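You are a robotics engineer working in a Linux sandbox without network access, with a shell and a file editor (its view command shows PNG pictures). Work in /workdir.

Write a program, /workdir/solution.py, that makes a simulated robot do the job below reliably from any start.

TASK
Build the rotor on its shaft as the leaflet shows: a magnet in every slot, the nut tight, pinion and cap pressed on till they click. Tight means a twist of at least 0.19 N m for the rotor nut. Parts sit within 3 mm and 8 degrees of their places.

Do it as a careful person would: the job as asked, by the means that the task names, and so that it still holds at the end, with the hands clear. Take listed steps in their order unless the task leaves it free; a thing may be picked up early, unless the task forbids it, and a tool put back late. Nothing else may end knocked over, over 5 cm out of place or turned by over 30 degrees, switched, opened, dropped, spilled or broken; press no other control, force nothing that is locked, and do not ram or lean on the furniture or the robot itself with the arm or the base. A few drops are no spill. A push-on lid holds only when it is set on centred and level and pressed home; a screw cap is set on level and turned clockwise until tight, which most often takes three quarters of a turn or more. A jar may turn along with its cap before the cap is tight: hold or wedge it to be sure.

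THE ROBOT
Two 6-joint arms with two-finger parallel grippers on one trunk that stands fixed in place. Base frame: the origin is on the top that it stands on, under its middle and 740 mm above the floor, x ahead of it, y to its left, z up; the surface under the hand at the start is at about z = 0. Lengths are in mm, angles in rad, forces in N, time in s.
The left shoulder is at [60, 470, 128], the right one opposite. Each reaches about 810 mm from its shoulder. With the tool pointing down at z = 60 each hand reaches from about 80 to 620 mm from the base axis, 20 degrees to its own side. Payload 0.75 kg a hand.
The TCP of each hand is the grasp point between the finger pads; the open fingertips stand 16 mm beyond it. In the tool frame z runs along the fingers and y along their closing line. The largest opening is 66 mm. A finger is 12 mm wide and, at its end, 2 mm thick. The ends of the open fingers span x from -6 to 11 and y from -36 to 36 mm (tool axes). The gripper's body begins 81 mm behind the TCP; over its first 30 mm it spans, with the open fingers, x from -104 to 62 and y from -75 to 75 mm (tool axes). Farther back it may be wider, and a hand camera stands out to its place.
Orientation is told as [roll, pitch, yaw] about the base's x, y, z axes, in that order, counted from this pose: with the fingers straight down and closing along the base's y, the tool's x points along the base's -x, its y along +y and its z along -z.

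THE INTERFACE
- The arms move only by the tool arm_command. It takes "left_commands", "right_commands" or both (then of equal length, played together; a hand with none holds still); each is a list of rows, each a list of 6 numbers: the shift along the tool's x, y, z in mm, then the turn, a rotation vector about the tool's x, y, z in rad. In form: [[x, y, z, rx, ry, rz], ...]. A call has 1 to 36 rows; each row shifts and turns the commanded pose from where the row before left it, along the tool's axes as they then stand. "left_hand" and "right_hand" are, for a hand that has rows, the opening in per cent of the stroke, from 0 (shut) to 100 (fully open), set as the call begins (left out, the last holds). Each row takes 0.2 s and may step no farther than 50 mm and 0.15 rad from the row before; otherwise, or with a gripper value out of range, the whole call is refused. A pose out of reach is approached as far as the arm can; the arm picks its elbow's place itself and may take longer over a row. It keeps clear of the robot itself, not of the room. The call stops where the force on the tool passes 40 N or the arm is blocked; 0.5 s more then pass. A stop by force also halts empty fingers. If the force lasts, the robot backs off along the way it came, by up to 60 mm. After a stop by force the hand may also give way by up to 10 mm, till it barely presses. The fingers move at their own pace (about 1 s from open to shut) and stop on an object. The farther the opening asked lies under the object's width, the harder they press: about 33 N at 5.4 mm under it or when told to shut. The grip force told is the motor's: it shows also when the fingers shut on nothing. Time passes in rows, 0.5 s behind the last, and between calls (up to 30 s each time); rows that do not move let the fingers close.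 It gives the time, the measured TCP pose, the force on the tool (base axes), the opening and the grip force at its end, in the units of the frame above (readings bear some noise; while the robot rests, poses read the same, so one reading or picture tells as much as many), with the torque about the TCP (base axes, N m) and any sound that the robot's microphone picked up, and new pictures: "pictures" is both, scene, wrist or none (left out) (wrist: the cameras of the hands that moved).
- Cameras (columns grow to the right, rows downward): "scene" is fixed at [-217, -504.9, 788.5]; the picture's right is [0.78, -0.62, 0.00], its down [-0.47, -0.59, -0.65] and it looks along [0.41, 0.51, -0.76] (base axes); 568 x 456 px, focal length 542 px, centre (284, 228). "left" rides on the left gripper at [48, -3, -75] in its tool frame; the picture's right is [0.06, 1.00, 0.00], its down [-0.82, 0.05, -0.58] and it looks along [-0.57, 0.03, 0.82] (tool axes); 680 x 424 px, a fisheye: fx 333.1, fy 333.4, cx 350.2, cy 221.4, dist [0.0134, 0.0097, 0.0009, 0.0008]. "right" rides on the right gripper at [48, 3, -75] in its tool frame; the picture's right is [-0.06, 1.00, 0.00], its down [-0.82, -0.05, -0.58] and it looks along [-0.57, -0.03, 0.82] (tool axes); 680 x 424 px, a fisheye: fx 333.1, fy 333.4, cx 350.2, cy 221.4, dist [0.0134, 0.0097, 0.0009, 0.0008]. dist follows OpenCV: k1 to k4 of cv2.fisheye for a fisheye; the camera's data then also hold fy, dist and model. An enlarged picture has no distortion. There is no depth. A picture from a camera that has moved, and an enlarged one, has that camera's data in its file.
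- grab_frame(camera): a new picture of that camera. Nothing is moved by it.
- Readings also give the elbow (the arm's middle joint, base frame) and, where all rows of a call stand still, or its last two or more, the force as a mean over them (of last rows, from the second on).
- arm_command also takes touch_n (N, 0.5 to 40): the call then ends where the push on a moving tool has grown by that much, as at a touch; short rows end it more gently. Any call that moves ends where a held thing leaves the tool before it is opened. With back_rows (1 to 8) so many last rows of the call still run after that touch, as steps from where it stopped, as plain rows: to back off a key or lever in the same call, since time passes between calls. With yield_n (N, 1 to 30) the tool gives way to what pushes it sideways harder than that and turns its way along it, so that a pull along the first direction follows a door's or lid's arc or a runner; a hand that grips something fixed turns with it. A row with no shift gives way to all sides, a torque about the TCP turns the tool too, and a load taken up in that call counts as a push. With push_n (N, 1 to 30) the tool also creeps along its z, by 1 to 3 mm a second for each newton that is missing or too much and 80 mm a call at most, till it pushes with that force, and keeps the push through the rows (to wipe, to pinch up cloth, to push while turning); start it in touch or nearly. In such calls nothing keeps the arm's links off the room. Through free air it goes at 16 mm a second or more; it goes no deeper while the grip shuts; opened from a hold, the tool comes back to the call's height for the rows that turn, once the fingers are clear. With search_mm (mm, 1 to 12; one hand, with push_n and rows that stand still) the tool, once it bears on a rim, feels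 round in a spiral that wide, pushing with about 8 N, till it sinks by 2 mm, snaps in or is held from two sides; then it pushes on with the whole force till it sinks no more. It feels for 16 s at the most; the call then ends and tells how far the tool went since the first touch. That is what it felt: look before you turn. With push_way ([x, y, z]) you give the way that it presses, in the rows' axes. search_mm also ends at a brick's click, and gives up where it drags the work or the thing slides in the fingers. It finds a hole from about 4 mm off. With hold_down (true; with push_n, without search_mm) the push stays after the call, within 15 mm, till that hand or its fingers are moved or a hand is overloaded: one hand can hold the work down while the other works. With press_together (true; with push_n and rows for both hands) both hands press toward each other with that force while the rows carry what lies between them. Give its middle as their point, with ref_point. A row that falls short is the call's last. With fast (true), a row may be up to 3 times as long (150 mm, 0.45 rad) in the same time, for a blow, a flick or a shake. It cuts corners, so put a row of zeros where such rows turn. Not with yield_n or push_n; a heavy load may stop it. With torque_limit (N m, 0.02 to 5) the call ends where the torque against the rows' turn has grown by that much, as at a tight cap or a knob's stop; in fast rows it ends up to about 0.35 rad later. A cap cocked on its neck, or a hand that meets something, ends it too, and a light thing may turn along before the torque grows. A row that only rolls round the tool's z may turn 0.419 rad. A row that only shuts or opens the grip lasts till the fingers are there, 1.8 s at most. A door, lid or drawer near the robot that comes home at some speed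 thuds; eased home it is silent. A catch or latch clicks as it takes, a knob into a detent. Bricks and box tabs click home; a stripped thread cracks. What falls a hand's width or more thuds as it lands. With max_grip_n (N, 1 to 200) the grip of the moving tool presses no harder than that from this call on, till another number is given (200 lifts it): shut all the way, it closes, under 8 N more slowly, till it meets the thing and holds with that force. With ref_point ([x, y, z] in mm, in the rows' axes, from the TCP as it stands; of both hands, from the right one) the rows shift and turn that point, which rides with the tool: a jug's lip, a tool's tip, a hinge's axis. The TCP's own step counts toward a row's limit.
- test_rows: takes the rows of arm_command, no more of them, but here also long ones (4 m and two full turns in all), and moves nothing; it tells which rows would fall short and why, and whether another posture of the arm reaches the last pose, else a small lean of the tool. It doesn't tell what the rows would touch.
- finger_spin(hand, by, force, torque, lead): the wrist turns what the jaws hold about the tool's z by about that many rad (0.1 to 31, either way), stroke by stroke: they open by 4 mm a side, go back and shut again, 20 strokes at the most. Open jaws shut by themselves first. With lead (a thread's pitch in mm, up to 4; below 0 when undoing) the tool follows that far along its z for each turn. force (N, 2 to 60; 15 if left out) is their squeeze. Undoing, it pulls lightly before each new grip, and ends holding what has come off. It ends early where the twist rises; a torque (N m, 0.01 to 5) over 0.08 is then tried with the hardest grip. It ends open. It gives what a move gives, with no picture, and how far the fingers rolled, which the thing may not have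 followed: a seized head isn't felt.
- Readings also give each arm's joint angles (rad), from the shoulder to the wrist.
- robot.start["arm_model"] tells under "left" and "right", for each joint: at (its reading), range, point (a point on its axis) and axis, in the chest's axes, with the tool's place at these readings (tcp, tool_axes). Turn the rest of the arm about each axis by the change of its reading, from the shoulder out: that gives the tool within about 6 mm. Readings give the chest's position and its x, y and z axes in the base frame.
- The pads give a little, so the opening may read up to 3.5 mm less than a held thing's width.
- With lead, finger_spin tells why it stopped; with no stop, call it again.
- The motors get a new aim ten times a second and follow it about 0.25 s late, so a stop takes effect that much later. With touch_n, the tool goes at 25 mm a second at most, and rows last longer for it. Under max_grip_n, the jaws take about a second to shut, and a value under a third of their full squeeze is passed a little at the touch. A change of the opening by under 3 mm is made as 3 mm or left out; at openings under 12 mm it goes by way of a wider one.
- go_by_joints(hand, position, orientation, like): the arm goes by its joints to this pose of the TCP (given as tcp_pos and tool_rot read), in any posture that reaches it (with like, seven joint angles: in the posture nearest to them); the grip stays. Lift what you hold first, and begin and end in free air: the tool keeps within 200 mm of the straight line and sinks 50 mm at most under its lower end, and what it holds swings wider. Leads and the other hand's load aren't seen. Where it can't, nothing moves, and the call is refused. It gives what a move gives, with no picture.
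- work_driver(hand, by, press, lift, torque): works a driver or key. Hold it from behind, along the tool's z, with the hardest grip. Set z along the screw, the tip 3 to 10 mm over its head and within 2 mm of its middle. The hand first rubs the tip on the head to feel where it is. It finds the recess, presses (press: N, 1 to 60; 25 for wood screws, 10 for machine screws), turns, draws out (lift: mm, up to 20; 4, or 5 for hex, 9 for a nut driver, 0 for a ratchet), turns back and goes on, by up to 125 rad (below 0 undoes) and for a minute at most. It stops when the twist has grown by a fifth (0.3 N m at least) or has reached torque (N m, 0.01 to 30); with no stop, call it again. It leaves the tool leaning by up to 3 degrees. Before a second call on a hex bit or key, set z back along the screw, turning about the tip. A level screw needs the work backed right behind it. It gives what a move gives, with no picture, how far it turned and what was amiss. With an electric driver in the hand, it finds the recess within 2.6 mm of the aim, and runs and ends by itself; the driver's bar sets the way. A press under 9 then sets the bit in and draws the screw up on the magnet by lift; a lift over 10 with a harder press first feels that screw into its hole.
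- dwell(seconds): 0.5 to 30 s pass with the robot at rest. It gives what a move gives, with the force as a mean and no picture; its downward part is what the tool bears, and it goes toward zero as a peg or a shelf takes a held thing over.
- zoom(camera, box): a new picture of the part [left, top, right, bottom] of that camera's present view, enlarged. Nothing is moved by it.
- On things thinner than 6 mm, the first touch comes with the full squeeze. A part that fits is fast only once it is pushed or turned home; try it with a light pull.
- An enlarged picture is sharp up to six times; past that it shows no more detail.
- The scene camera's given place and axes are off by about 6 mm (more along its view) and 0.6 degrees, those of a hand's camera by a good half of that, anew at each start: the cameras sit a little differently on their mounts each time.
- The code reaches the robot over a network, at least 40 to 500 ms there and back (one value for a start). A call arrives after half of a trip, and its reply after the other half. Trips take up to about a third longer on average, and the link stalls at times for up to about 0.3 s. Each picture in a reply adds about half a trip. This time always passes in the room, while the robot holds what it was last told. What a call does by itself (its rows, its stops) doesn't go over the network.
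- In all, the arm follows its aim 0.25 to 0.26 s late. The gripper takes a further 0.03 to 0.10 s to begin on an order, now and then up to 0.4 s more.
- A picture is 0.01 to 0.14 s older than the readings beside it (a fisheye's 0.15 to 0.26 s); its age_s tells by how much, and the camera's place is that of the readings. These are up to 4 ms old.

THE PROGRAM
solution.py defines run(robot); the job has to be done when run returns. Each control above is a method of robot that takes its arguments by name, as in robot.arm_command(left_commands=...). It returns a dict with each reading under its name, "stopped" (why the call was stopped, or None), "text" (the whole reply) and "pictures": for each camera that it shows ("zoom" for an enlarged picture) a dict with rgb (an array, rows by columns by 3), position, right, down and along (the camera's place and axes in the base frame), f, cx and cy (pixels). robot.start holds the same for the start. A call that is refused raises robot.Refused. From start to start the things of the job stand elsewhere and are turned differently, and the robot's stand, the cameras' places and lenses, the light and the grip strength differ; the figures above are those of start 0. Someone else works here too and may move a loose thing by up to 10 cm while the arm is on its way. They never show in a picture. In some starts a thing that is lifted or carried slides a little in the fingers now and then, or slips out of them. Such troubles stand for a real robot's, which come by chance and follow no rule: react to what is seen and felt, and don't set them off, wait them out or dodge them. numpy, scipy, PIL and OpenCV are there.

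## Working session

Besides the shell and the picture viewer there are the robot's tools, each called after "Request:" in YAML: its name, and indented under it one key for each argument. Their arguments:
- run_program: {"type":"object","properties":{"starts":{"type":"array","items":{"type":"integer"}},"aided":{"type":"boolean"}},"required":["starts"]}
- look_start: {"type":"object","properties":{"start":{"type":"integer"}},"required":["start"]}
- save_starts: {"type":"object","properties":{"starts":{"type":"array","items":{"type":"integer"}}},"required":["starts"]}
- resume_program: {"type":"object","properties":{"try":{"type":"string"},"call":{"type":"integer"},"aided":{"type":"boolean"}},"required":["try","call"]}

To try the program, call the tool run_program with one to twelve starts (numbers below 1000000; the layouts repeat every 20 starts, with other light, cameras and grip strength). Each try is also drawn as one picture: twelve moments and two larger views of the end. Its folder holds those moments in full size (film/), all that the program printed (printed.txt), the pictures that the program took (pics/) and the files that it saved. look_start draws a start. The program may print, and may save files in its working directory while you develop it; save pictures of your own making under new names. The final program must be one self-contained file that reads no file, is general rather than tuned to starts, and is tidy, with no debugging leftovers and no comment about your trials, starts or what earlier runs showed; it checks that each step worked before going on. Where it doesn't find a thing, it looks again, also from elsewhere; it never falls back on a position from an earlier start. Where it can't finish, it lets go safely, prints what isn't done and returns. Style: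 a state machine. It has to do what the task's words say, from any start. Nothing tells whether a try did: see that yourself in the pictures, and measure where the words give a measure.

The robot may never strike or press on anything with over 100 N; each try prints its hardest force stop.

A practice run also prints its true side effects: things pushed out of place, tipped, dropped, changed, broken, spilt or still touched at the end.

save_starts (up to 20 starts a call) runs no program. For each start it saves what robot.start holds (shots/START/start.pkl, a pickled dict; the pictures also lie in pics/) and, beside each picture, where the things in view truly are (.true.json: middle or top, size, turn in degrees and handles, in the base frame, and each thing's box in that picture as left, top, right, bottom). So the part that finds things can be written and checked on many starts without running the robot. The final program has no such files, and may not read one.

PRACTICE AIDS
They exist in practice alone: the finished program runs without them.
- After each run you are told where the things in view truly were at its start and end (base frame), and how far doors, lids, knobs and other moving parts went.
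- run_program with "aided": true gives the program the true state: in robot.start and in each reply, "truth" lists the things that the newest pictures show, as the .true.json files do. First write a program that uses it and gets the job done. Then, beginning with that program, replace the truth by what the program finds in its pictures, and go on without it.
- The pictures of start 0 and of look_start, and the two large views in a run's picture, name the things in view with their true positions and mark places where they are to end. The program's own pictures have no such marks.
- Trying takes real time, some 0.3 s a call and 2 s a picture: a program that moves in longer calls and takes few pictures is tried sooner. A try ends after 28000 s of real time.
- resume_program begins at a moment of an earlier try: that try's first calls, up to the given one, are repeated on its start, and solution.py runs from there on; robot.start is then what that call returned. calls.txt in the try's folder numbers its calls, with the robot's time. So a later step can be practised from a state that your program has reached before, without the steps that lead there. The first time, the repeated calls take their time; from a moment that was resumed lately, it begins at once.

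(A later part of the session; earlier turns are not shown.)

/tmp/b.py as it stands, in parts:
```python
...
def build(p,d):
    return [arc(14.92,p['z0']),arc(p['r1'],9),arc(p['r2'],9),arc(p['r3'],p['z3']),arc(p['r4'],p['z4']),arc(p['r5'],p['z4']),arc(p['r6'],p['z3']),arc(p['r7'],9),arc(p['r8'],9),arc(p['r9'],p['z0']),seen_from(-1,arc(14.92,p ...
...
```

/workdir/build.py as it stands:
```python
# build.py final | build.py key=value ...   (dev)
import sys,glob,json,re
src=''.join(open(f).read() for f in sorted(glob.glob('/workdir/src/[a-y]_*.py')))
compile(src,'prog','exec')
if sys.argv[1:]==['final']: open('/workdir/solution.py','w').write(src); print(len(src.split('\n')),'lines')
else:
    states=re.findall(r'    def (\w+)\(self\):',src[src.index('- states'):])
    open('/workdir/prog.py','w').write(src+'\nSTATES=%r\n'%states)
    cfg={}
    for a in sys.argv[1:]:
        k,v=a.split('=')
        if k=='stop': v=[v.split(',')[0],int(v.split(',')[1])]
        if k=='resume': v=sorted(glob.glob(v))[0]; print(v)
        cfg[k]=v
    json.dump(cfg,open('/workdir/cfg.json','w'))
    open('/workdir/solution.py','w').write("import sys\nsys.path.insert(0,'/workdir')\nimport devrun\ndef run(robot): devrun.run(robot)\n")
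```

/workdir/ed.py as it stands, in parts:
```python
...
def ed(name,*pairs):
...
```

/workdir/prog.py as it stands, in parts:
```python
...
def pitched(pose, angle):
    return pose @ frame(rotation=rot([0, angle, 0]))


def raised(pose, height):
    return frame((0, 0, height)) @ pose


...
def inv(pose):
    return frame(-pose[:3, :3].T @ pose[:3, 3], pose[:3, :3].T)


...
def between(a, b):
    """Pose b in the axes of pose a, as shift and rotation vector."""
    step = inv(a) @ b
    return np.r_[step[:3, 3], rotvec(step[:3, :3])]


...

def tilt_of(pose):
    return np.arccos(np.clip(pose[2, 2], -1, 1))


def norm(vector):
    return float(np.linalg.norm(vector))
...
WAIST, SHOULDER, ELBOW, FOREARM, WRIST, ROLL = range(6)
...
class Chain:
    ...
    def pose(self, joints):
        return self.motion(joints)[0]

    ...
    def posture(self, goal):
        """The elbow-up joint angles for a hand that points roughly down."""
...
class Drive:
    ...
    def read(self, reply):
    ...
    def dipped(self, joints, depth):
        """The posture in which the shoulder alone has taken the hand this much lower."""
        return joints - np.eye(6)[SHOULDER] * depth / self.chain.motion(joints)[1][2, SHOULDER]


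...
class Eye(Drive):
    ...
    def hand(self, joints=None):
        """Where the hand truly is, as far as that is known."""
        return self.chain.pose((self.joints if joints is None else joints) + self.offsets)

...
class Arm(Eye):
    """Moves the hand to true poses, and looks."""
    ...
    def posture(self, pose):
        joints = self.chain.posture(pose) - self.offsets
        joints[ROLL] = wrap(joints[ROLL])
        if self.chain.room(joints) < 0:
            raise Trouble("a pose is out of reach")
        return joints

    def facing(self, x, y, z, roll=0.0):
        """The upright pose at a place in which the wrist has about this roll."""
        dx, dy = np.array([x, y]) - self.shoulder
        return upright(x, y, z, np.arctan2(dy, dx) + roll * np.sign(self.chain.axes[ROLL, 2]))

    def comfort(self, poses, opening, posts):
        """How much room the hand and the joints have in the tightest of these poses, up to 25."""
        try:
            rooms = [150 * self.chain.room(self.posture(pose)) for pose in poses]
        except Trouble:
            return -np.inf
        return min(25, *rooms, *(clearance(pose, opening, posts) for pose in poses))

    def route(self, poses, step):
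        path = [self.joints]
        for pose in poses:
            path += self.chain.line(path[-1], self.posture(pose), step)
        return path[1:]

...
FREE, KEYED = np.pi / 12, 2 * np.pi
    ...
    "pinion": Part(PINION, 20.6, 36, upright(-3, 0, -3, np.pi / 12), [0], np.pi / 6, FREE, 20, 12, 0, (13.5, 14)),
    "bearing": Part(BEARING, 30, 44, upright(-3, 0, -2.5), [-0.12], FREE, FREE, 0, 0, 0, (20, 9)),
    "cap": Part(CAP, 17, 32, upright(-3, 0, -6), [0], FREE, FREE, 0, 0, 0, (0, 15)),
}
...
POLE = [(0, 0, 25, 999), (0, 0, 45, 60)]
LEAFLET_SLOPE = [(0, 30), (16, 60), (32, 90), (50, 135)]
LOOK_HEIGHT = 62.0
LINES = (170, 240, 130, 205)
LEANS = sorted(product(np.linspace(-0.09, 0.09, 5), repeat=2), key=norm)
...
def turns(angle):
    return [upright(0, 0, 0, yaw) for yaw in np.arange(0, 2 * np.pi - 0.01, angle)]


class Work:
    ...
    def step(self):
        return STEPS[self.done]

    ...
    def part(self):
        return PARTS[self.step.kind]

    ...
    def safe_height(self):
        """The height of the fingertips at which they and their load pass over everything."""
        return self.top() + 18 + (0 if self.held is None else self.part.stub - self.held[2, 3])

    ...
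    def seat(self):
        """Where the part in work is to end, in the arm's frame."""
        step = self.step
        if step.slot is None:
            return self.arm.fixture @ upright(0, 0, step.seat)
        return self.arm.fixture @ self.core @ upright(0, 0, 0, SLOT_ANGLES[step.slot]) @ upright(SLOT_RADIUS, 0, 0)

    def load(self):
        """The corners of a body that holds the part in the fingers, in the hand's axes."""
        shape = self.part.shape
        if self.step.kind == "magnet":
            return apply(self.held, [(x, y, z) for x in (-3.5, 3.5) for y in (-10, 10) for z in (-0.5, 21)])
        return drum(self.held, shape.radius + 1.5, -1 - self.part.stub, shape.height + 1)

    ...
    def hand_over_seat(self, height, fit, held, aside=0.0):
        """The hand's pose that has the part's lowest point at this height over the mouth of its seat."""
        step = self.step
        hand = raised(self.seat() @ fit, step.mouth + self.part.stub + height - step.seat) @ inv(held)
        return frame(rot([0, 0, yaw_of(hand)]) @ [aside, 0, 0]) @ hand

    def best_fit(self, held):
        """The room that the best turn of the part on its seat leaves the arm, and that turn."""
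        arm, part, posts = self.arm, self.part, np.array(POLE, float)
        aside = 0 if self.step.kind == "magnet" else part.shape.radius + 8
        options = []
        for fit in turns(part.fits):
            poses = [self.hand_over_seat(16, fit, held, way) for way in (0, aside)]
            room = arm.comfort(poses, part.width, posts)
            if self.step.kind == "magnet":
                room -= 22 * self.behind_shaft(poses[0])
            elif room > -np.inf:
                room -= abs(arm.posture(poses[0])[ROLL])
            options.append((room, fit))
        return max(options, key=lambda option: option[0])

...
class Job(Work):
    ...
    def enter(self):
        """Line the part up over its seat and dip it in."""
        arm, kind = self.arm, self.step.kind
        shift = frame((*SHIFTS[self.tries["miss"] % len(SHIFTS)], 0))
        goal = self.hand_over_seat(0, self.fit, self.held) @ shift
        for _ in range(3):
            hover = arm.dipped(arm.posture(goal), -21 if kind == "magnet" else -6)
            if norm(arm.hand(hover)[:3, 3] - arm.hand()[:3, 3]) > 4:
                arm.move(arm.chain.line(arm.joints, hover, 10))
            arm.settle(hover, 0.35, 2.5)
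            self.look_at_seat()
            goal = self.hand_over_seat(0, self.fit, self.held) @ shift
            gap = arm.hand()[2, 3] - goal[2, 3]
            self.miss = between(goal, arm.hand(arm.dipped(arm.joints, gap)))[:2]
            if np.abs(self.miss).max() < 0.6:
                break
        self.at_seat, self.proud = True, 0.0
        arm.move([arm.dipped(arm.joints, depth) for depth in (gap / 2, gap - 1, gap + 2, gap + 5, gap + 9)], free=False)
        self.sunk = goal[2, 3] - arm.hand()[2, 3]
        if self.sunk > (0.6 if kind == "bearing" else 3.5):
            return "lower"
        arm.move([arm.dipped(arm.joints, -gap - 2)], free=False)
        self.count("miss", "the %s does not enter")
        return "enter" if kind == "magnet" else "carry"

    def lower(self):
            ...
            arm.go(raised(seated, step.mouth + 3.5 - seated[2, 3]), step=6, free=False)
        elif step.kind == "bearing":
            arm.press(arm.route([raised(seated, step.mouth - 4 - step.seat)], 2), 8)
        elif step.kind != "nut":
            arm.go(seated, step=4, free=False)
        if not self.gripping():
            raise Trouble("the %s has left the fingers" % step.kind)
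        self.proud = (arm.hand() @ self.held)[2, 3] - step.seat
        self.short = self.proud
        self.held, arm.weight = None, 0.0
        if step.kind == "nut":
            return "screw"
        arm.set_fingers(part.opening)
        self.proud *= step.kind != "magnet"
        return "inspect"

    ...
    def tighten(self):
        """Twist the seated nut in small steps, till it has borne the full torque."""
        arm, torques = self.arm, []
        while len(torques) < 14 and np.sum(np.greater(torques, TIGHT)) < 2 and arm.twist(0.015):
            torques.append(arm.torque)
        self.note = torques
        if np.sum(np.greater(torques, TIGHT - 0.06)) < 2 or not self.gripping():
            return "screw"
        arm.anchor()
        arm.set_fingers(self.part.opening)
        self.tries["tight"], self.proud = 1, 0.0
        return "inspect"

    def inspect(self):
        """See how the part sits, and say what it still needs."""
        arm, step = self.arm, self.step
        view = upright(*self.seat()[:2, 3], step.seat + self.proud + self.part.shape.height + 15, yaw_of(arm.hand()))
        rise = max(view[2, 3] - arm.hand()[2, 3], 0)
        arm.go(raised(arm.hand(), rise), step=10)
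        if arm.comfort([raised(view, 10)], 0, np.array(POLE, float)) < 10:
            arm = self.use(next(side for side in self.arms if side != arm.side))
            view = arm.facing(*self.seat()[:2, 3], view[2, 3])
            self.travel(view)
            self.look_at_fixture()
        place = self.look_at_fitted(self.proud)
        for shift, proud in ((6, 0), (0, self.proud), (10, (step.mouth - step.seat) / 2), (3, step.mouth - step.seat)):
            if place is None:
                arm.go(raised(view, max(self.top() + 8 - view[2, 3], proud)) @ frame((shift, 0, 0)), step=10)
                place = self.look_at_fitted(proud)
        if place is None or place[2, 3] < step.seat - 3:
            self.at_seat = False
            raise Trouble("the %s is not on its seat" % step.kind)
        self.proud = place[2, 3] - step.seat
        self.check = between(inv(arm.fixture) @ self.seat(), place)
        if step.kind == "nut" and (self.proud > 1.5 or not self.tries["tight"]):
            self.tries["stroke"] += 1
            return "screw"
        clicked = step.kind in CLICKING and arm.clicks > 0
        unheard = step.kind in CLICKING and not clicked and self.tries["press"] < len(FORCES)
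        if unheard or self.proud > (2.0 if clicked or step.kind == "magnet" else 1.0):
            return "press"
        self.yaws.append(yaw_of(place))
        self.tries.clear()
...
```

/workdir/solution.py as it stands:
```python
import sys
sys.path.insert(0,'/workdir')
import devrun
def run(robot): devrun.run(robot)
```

```bash
cd /workdir && cat devrun.py && cat st.py && cat sl.py
```

```text
# dev-only harness: logs, overlays, checkpoints
import sys,os,pickle,json,time,glob,traceback,io,re
import numpy as np,cv2
import prog as P
np.set_printoptions(suppress=True, precision=2, linewidth=200)
CFG=json.load(open('/workdir/cfg.json'))
class Proxy:
    def __init__(s,robot): s._r=robot; s.start=robot.start; s.Refused=robot.Refused; s.n=0; s.L=[]; s.clock=0
    def __getattr__(s,name):
        if name.startswith('_'): raise AttributeError(name)
        f=getattr(s._r,name)
        def g(**k):
            try: r=f(**k)
            except s.Refused as e: log('REFUSED',name,str(e)[:300]); raise
            s.n+=1; s.clock=r.get('clock',s.clock)
            s.L.append((s.n,name,k,{a:b for a,b in r.items() if a!='pictures'}))
            extra=[l for l in r['text'].split('\n') if not re.match(r'(clock|left_|right_|chest |stops so far|(left|right) joints allow)',l) and l.strip()]
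            if name not in('zoom','grab_frame') and (extra or r['stopped']): log('  TEXT',name,r['stopped'],' | '.join(extra)[:500])
            return r
        return g
R=None;OUT=None
def log(*a): print('%4d %6.1f'%(R.n,R.clock),*a,file=OUT,flush=True)
def overlay(pic,shape,pose,text):
    im=pic.rgb.copy(); im[pic.clear==0]=(im[pic.clear==0]*0.8+[30,0,0]).astype(np.uint8)
    e=shape.shown(shape.edges,P.inv(pose)[:3,3])
    for u in pic.project(P.apply(pose,e[:,:3])):
        if np.abs(u).max()<3000: cv2.circle(im,tuple(np.round(u*16).astype(int).tolist()),26,(255,0,255),-1,cv2.LINE_AA,4)
    cv2.putText(im,text,(5,28),0,0.85,(0,0,0),5); cv2.putText(im,text,(5,28),0,0.85,(255,255,255),2)
    return im
class Pk(pickle.Pickler):
    def persistent_id(s,o): return 'robot' if o is R else 'big' if isinstance(o,np.ndarray) and o.size>1e5 else None
class Up(pickle.Unpickler):
    def persistent_load(s,i): return R if i=='robot' else np.zeros((424,680,3),np.uint8)
def patch():
    os.makedirs('m',exist_ok=True); os.makedirs('ck',exist_ok=True)
    m0=P.Eye.measure; F0=P.Fit; last=[]; cnt=[0]
    def Fit(*a): f=F0(*a); last.append(f); return f
    P.Fit=Fit
    def measure(s,pic,shape,base,place,own,*a,**k):
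        h0=s.hand(); fx=s.fixture.copy(); state={x:np.copy(getattr(s,x)) for x in('offsets','mount','fixture','doubt')}
        last.clear(); r=m0(s,pic,shape,base,place,own,*a,**k); f=max(last,key=lambda f:f.quality-0.005*f.surprise); cnt[0]+=1
        sur=f.surprise; d=P.between(P.inv(fx)@h0,P.inv(s.fixture)@s.hand())
        name='%04d_%03d'%(R.n,cnt[0])
        log('  see',name[5:],s.side[0],base,'r%g'%shape.radius,'q%.2f v%.2f s%.0f'%(f.quality,f.seen,sur),'FAIL' if r is None else 'hand%s own%s'%(np.r_[d[:3],d[3:]*1e3].round(1),np.r_[(r-place)[:3,3],P.rotvec(r[:3,:3]@place[:3,:3].T)*1e3].round(1)))
        cv2.imwrite('m/%s.jpg'%name,overlay(pic,shape,f.pose,'%s q%.2f s%.0f'%(name,f.quality,sur))[...,::-1])
        d={x:y for x,y in pic.__dict__.items() if x not in('smooth','rgb','clear')}
        pickle.dump(dict(pic=d,png=cv2.imencode('.png',pic.rgb)[1],clear=cv2.imencode('.png',pic.clear)[1],state=state,side=s.side,shape=shape,base=base,place=place,own=own,a=a,k=k,r=r,pose=f.pose,width=s.width,chain=s.chain),open('m/%s.pkl'%name,'wb'))
        return r
    P.Eye.measure=measure
    f0=P.Drive.follow
    def follow(s,path,*a,**k):
        j=s.joints; r=f0(s,path,*a,**k); e=s.joints-path[-1]
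        if CFG.get('moves'): log('   mv',s.side[0],len(path),'way',np.sign(np.round(path[-1]-(path[-2] if len(path)>1 else j),4)).astype(int),'miss',(e*1e3).round().astype(int),(s.chain.motion(s.joints)[1]@e)[:3].round(1),'' if r else 'SHORT')
        R.L.append((R.n,'follow',dict(side=s.side,start=j,path=path,end=s.joints,sag=s.more_sag.copy(),play=s.more_play.copy(),weight=s.weight,free=k.get('free',True)),{}))
        return r
    P.Drive.follow=follow
    B0=P.BenchMap.__init__
    def binit(s,*a,**k): B0(s,*a,**k); cv2.imwrite('m/map%04d.jpg'%R.n,np.clip(s.image,0,255).astype(np.uint8)[...,::-1])
    P.BenchMap.__init__=binit
    T0=P.Trouble.__init__
    def tinit(s,*a):
        T0(s,*a)
        if 'out of reach' not in str(a): log('TROUBLE',*a)
    P.Trouble.__init__=tinit
    for name in P.STATES:
        def wrap(name,f):
            def g(s):
                Pk(open('ck/%04d_%s_%d.pkl'%(R.n,name,s.done),'wb')).dump((name,s))
                if CFG.get('stop') and [name,s.done]==CFG['stop']: log('stop'); return None
                log(name.upper(),s.done,P.STEPS[s.done].kind if s.done<len(P.STEPS) else '')
                try: return f(s)
                finally:
                    for x in('miss','sunk','short','check','note'):
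                        if x in s.__dict__: v=s.__dict__.pop(x); log('  =',x,np.round(v,3) if isinstance(v,(float,np.ndarray)) else v)
            return g
        setattr(P.Job,name,wrap(name,getattr(P.Job,name)))
def run(robot):
    global R,OUT
    R=Proxy(robot); OUT=open('out.txt','w'); patch()
    try:
        if CFG.get('resume'):
            f=CFG['resume']; R.n=int(os.path.basename(f)[:4]); state,job=Up(open('/workdir/'+f,'rb')).load()
            for o in (job,*job.arms.values()):
                for k,v in eval(open('/workdir/defaults.txt').read()).items(): o.__dict__.setdefault(k,v)
            if CFG.get('exec'): exec(open('/workdir/'+CFG['exec']).read(),dict(P.__dict__,job=job,log=log,R=R))
            else: job.run(CFG.get('state') or state)
        else: P.Job(R).run()
    except Exception as e:
        log(traceback.format_exc()[-1200:]); print('crash',repr(e)[:100])
    finally: pickle.dump(R.L,open('log.pkl','wb'))
# entering statistics
import glob,re,sys,numpy as np,collections
rows=collections.defaultdict(list)
for f in sorted(sum([glob.glob('/workdir/runs/%s*/out.txt'%r) for r in sys.argv[1:]],[])):
    for l in open(f):
        w=l.split()
        if len(w)>4 and w[2]=='ENTER': kind=w[4]
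        if len(w)>3 and w[2]=='=':
            v=[float(x) for x in re.findall(r'-?\d+\.?\d*',' '.join(w[4:]))]
            if w[3]=='miss': m=v
            if w[3]=='sunk': rows[kind].append((*m,v[0]))
for k,r in rows.items():
    r=np.array(r); ok=r[:,2]>(0.6 if k=='bearing' else 3.5); n=np.hypot(r[:,0],r[:,1])
    print(k,len(r),'ok %.2f'%ok.mean(),' by |miss|:',' '.join('%.1f:%d/%d'%(a,ok[(n>=a)&(n<b)].sum(),((n>=a)&(n<b)).sum()) for a,b in ((0,.2),(.2,.4),(.4,.6),(.6,9))),'fail mean',r[~ok,:2].mean(0).round(2) if (~ok).any() else '', 'ok mean',r[ok,:2].mean(0).round(2))
import glob,re,sys
for f in sorted(sum([glob.glob('/workdir/runs/%s*/out.txt'%r) for r in sys.argv[1:]],[])):
    out=[]; st=kind=''
    for l in open(f):
        w=l.split()
        if len(w)>4 and w[2].isupper() and w[3].isdigit(): st,kind=w[2][:2].lower(),w[4][:3]+w[3]
        if ' see ' in l and ' hand r' in l and 'own' in l and st!='pr':
            v=[float(x) for x in re.findall(r'-?\d+\.?\d*',l.split('own')[1])]
            if abs(v[2])>1.1 or abs(v[4])>40 or (abs(v[0])>1.5 and st!='pi'): out.append('%s/%s[%.1f,%.1f,%d]'%(kind,st,v[0],v[2],v[4]))
        if 'held thing' in l or 'not in the fingers' in l or 'has left' in l: out.append('DROP %s/%s'%(kind,st))
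        if 'fingers missed' in l: out.append('MISS %s/%s'%(kind,st))
    print(f.split('/')[-2],' '.join(out))
```

```bash
cd /workdir && cat defaults.txt; python3 - <<'E'
import glob,numpy as np,devrun,prog
from prog import *
np.set_printoptions(suppress=True,precision=2,linewidth=200)
for d in sorted(glob.glob('runs/038_*')):
    f=sorted(glob.glob(d+'/ck/*_carry_18.pkl'))[0]
    job=devrun.Up(open(f,'rb')).load()[1]; arm=job.arm
    out=[]
    for lean in (0,-0.12,-0.2,-0.25):
        held=inv(pitched(inv(job.part.grip),lean)); job.held=held
        room,fit=job.best_fit(held)
        def el(p):
            try: return arm.posture(p)[ELBOW]
            except Trouble: return -1
        a=job.hand_over_seat(14,fit,held,23); b=job.hand_over_seat(6,fit,held)
        out.append('%.0f r%.1f e%.2f/%.2f/%.2f'%(room,arm.posture(a)[ROLL],el(raised(a,job.safe_height()-a[2,3])),el(a),el(b)))
    print(d[-2:],arm.side[0],arm.fixture[:2,3].round(),' | '.join(out))
E
```

```text
{'mishaps':[]}
60 l [182. -65.] 15 r-2.9 e0.75/0.77/0.53 | 13 r0.0 e0.35/0.40/0.79 | 25 r0.0 e0.68/0.70/0.96 | 25 r0.0 e0.81/0.82/1.04
61 l [199.  37.] 25 r-0.1 e1.11/1.12/1.29 | 25 r-0.1 e1.27/1.28/1.43 | 25 r-0.1 e1.37/1.38/1.52 | 25 r-0.1 e1.43/1.44/1.57
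62 l [200.  35.] 25 r0.0 e1.10/1.11/1.28 | 25 r0.0 e1.26/1.27/1.42 | 25 r0.0 e1.36/1.37/1.51 | 25 r-0.0 e1.42/1.43/1.56
63 l [195.  36.] 25 r-0.0 e1.10/1.12/1.28 | 25 r-0.0 e1.27/1.28/1.42 | 25 r-0.0 e1.37/1.38/1.51 | 25 r-0.0 e1.43/1.44/1.57
64 l [195.  37.] 25 r0.0 e1.11/1.13/1.29 | 25 r0.0 e1.28/1.29/1.43 | 25 r0.0 e1.38/1.39/1.52 | 25 r0.0 e1.44/1.45/1.58
65 l [220.  47.] 25 r-0.0 e1.13/1.14/1.30 | 25 r-0.0 e1.29/1.30/1.44 | 25 r-0.0 e1.39/1.40/1.53 | 25 r-0.0 e1.45/1.46/1.59
66 l [202.  36.] 25 r-0.1 e1.09/1.11/1.27 | 25 r-0.1 e1.26/1.27/1.41 | 25 r-0.1 e1.36/1.37/1.50 | 25 r-0.1 e1.42/1.43/1.56
67 l [152.  -9.] 25 r0.1 e0.85/0.87/1.08 | 25 r0.1 e1.06/1.07/1.24 | 25 r0.1 e1.18/1.19/1.35 | 25 r0.1 e1.25/1.26/1.41
68 l [198.  42.] 25 r-0.0 e1.13/1.15/1.31 | 25 r-0.0 e1.29/1.30/1.45 | 25 r-0.0 e1.39/1.40/1.53 | 25 r-0.0 e1.45/1.46/1.59
69 l [214.  42.] 25 r-0.1 e1.11/1.12/1.29 | 25 r-0.1 e1.27/1.28/1.43 | 25 r-0.1 e1.37/1.38/1.52 | 25 r-0.1 e1.43/1.44/1.57
70 l [192.  37.] 25 r-0.0 e1.12/1.13/1.30 | 25 r-0.0 e1.28/1.29/1.44 | 25 r-0.0 e1.38/1.39/1.53 | 25 r-0.0 e1.44/1.45/1.58
73 l [196. -61.] 15 r2.9 e0.76/0.78/0.54 | 12 r0.0 e0.34/0.40/0.80 | 25 r0.0 e0.69/0.71/0.96 | 25 r0.0 e0.82/0.83/1.05
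```

```bash
cd /workdir && cat ed.py && python3 - <<'E'
from ed import ed
ed('a','''def tilt_of(pose):
    return np.arccos(np.clip(pose[2, 2], -1, 1))


''','')
ed('g','''    def route(self, poses, step):''','''    def reaches(self, x, y, z):
        """Whether the upright hand gets to a place with the elbow still bent."""
        try:
            return self.chain.room(self.posture(self.facing(x, y, z))) > 0.07
        except Trouble:
            return False

    def route(self, poses, step):''')
ed('h','[-0.12], FREE','[0], FREE',
'''        options = []
        for turn, lean in product(turns(part.turn), part.leans):''','''        leans = part.leans if arm.reaches(*self.seat()[:2, 3], self.step.mouth + 18) else [LEAN_BACK]
        options = []
        for turn, lean in product(turns(part.turn), leans):''',
'LOOK_HEIGHT = 62.0\n','LOOK_HEIGHT, LEAN_BACK = 62.0, -0.2\n')
ed('i','''            self.miss = between(goal, arm.hand(arm.dipped(arm.joints, gap)))[:2]
            if np.abs(self.miss).max() < 0.6:
''','''            self.miss = between(goal, arm.hand(arm.dipped(arm.joints, gap)))[:2]  # dev
            if np.abs(between(goal, arm.hand(arm.dipped(arm.joints, gap)))[:2]).max() < 0.6:
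''',
'''        self.sunk = goal[2, 3] - arm.hand()[2, 3]
        if self.sunk > (0.6''','''        self.sunk = goal[2, 3] - arm.hand()[2, 3]  # dev
        if goal[2, 3] - arm.hand()[2, 3] > (0.6''',
'self.short = self.proud\n','self.short = self.proud  # dev\n',
'self.note = torques\n','self.note = torques  # dev\n',
'self.seat(), place)\n','self.seat(), place)  # dev\n',
'''        if arm.comfort([raised(view, 10)], 0, np.array(POLE, float)) < 10:
''','''        if not arm.reaches(*raised(view, 5)[:3, 3]):
''')
s=open('build.py').read()
s=s.replace("if sys.argv[1:]==['final']: open(","if sys.argv[1:]==['final']: src=re.sub(r'(?m)^.*# dev\\n','',src); compile(src,'p','exec'); open(")
open('build.py','w').write(s)
E
python3 build.py && python3 - <<'E'
import glob,numpy as np,devrun,prog
from prog import *
for d in sorted(glob.glob('runs/038_*')):
    f=sorted(glob.glob(d+'/ck/*_carry_18.pkl'))[0]
    job=devrun.Up(open(f,'rb')).load()[1]
    out=[]
    for a in job.arms.values():
        z=130
        while z<260 and a.reaches(*a.fixture[:2,3],z): z+=1
        out.append((a.side[0],z))
    print(d[-2:],job.arm.fixture[:2,3].round(),out)
E
```

```text
# tiny edit helper
def ed(name,*pairs):
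    import glob
    p=glob.glob('/workdir/src/%s_*.py'%name)[0]; s=open(p).read()
    for a,b in zip(pairs[::2],pairs[1::2]):
        if isinstance(a,tuple):
            i=s.index(a[0]); j=s.index(a[1],i+1) if a[1] else len(s); s=s[:i]+b+s[j:]
        else:
            assert s.count(a)==1,(s.count(a),a); s=s.replace(a,b)
    open(p,'w').write(s)
60 [182. -65.] [('r', 260), ('l', 166)]
61 [199.  37.] [('r', 215), ('l', 260)]
62 [200.  35.] [('r', 206), ('l', 260)]
63 [195.  36.] [('r', 200), ('l', 260)]
64 [195.  37.] [('r', 206), ('l', 260)]
65 [220.  47.] [('r', 205), ('l', 260)]
66 [202.  36.] [('r', 207), ('l', 260)]
67 [152.  -9.] [('r', 260), ('l', 260)]
68 [198.  42.] [('r', 194), ('l', 260)]
69 [214.  42.] [('r', 207), ('l', 260)]
70 [192.  37.] [('r', 197), ('l', 260)]
73 [196. -61.] [('r', 260), ('l', 166)]
```

```bash
cd /workdir && python3 - <<'E'
from ed import ed
ed('h','self.step.mouth + 18)','self.step.mouth + 25)')
E
python3 build.py
```

```text
(no output)
```

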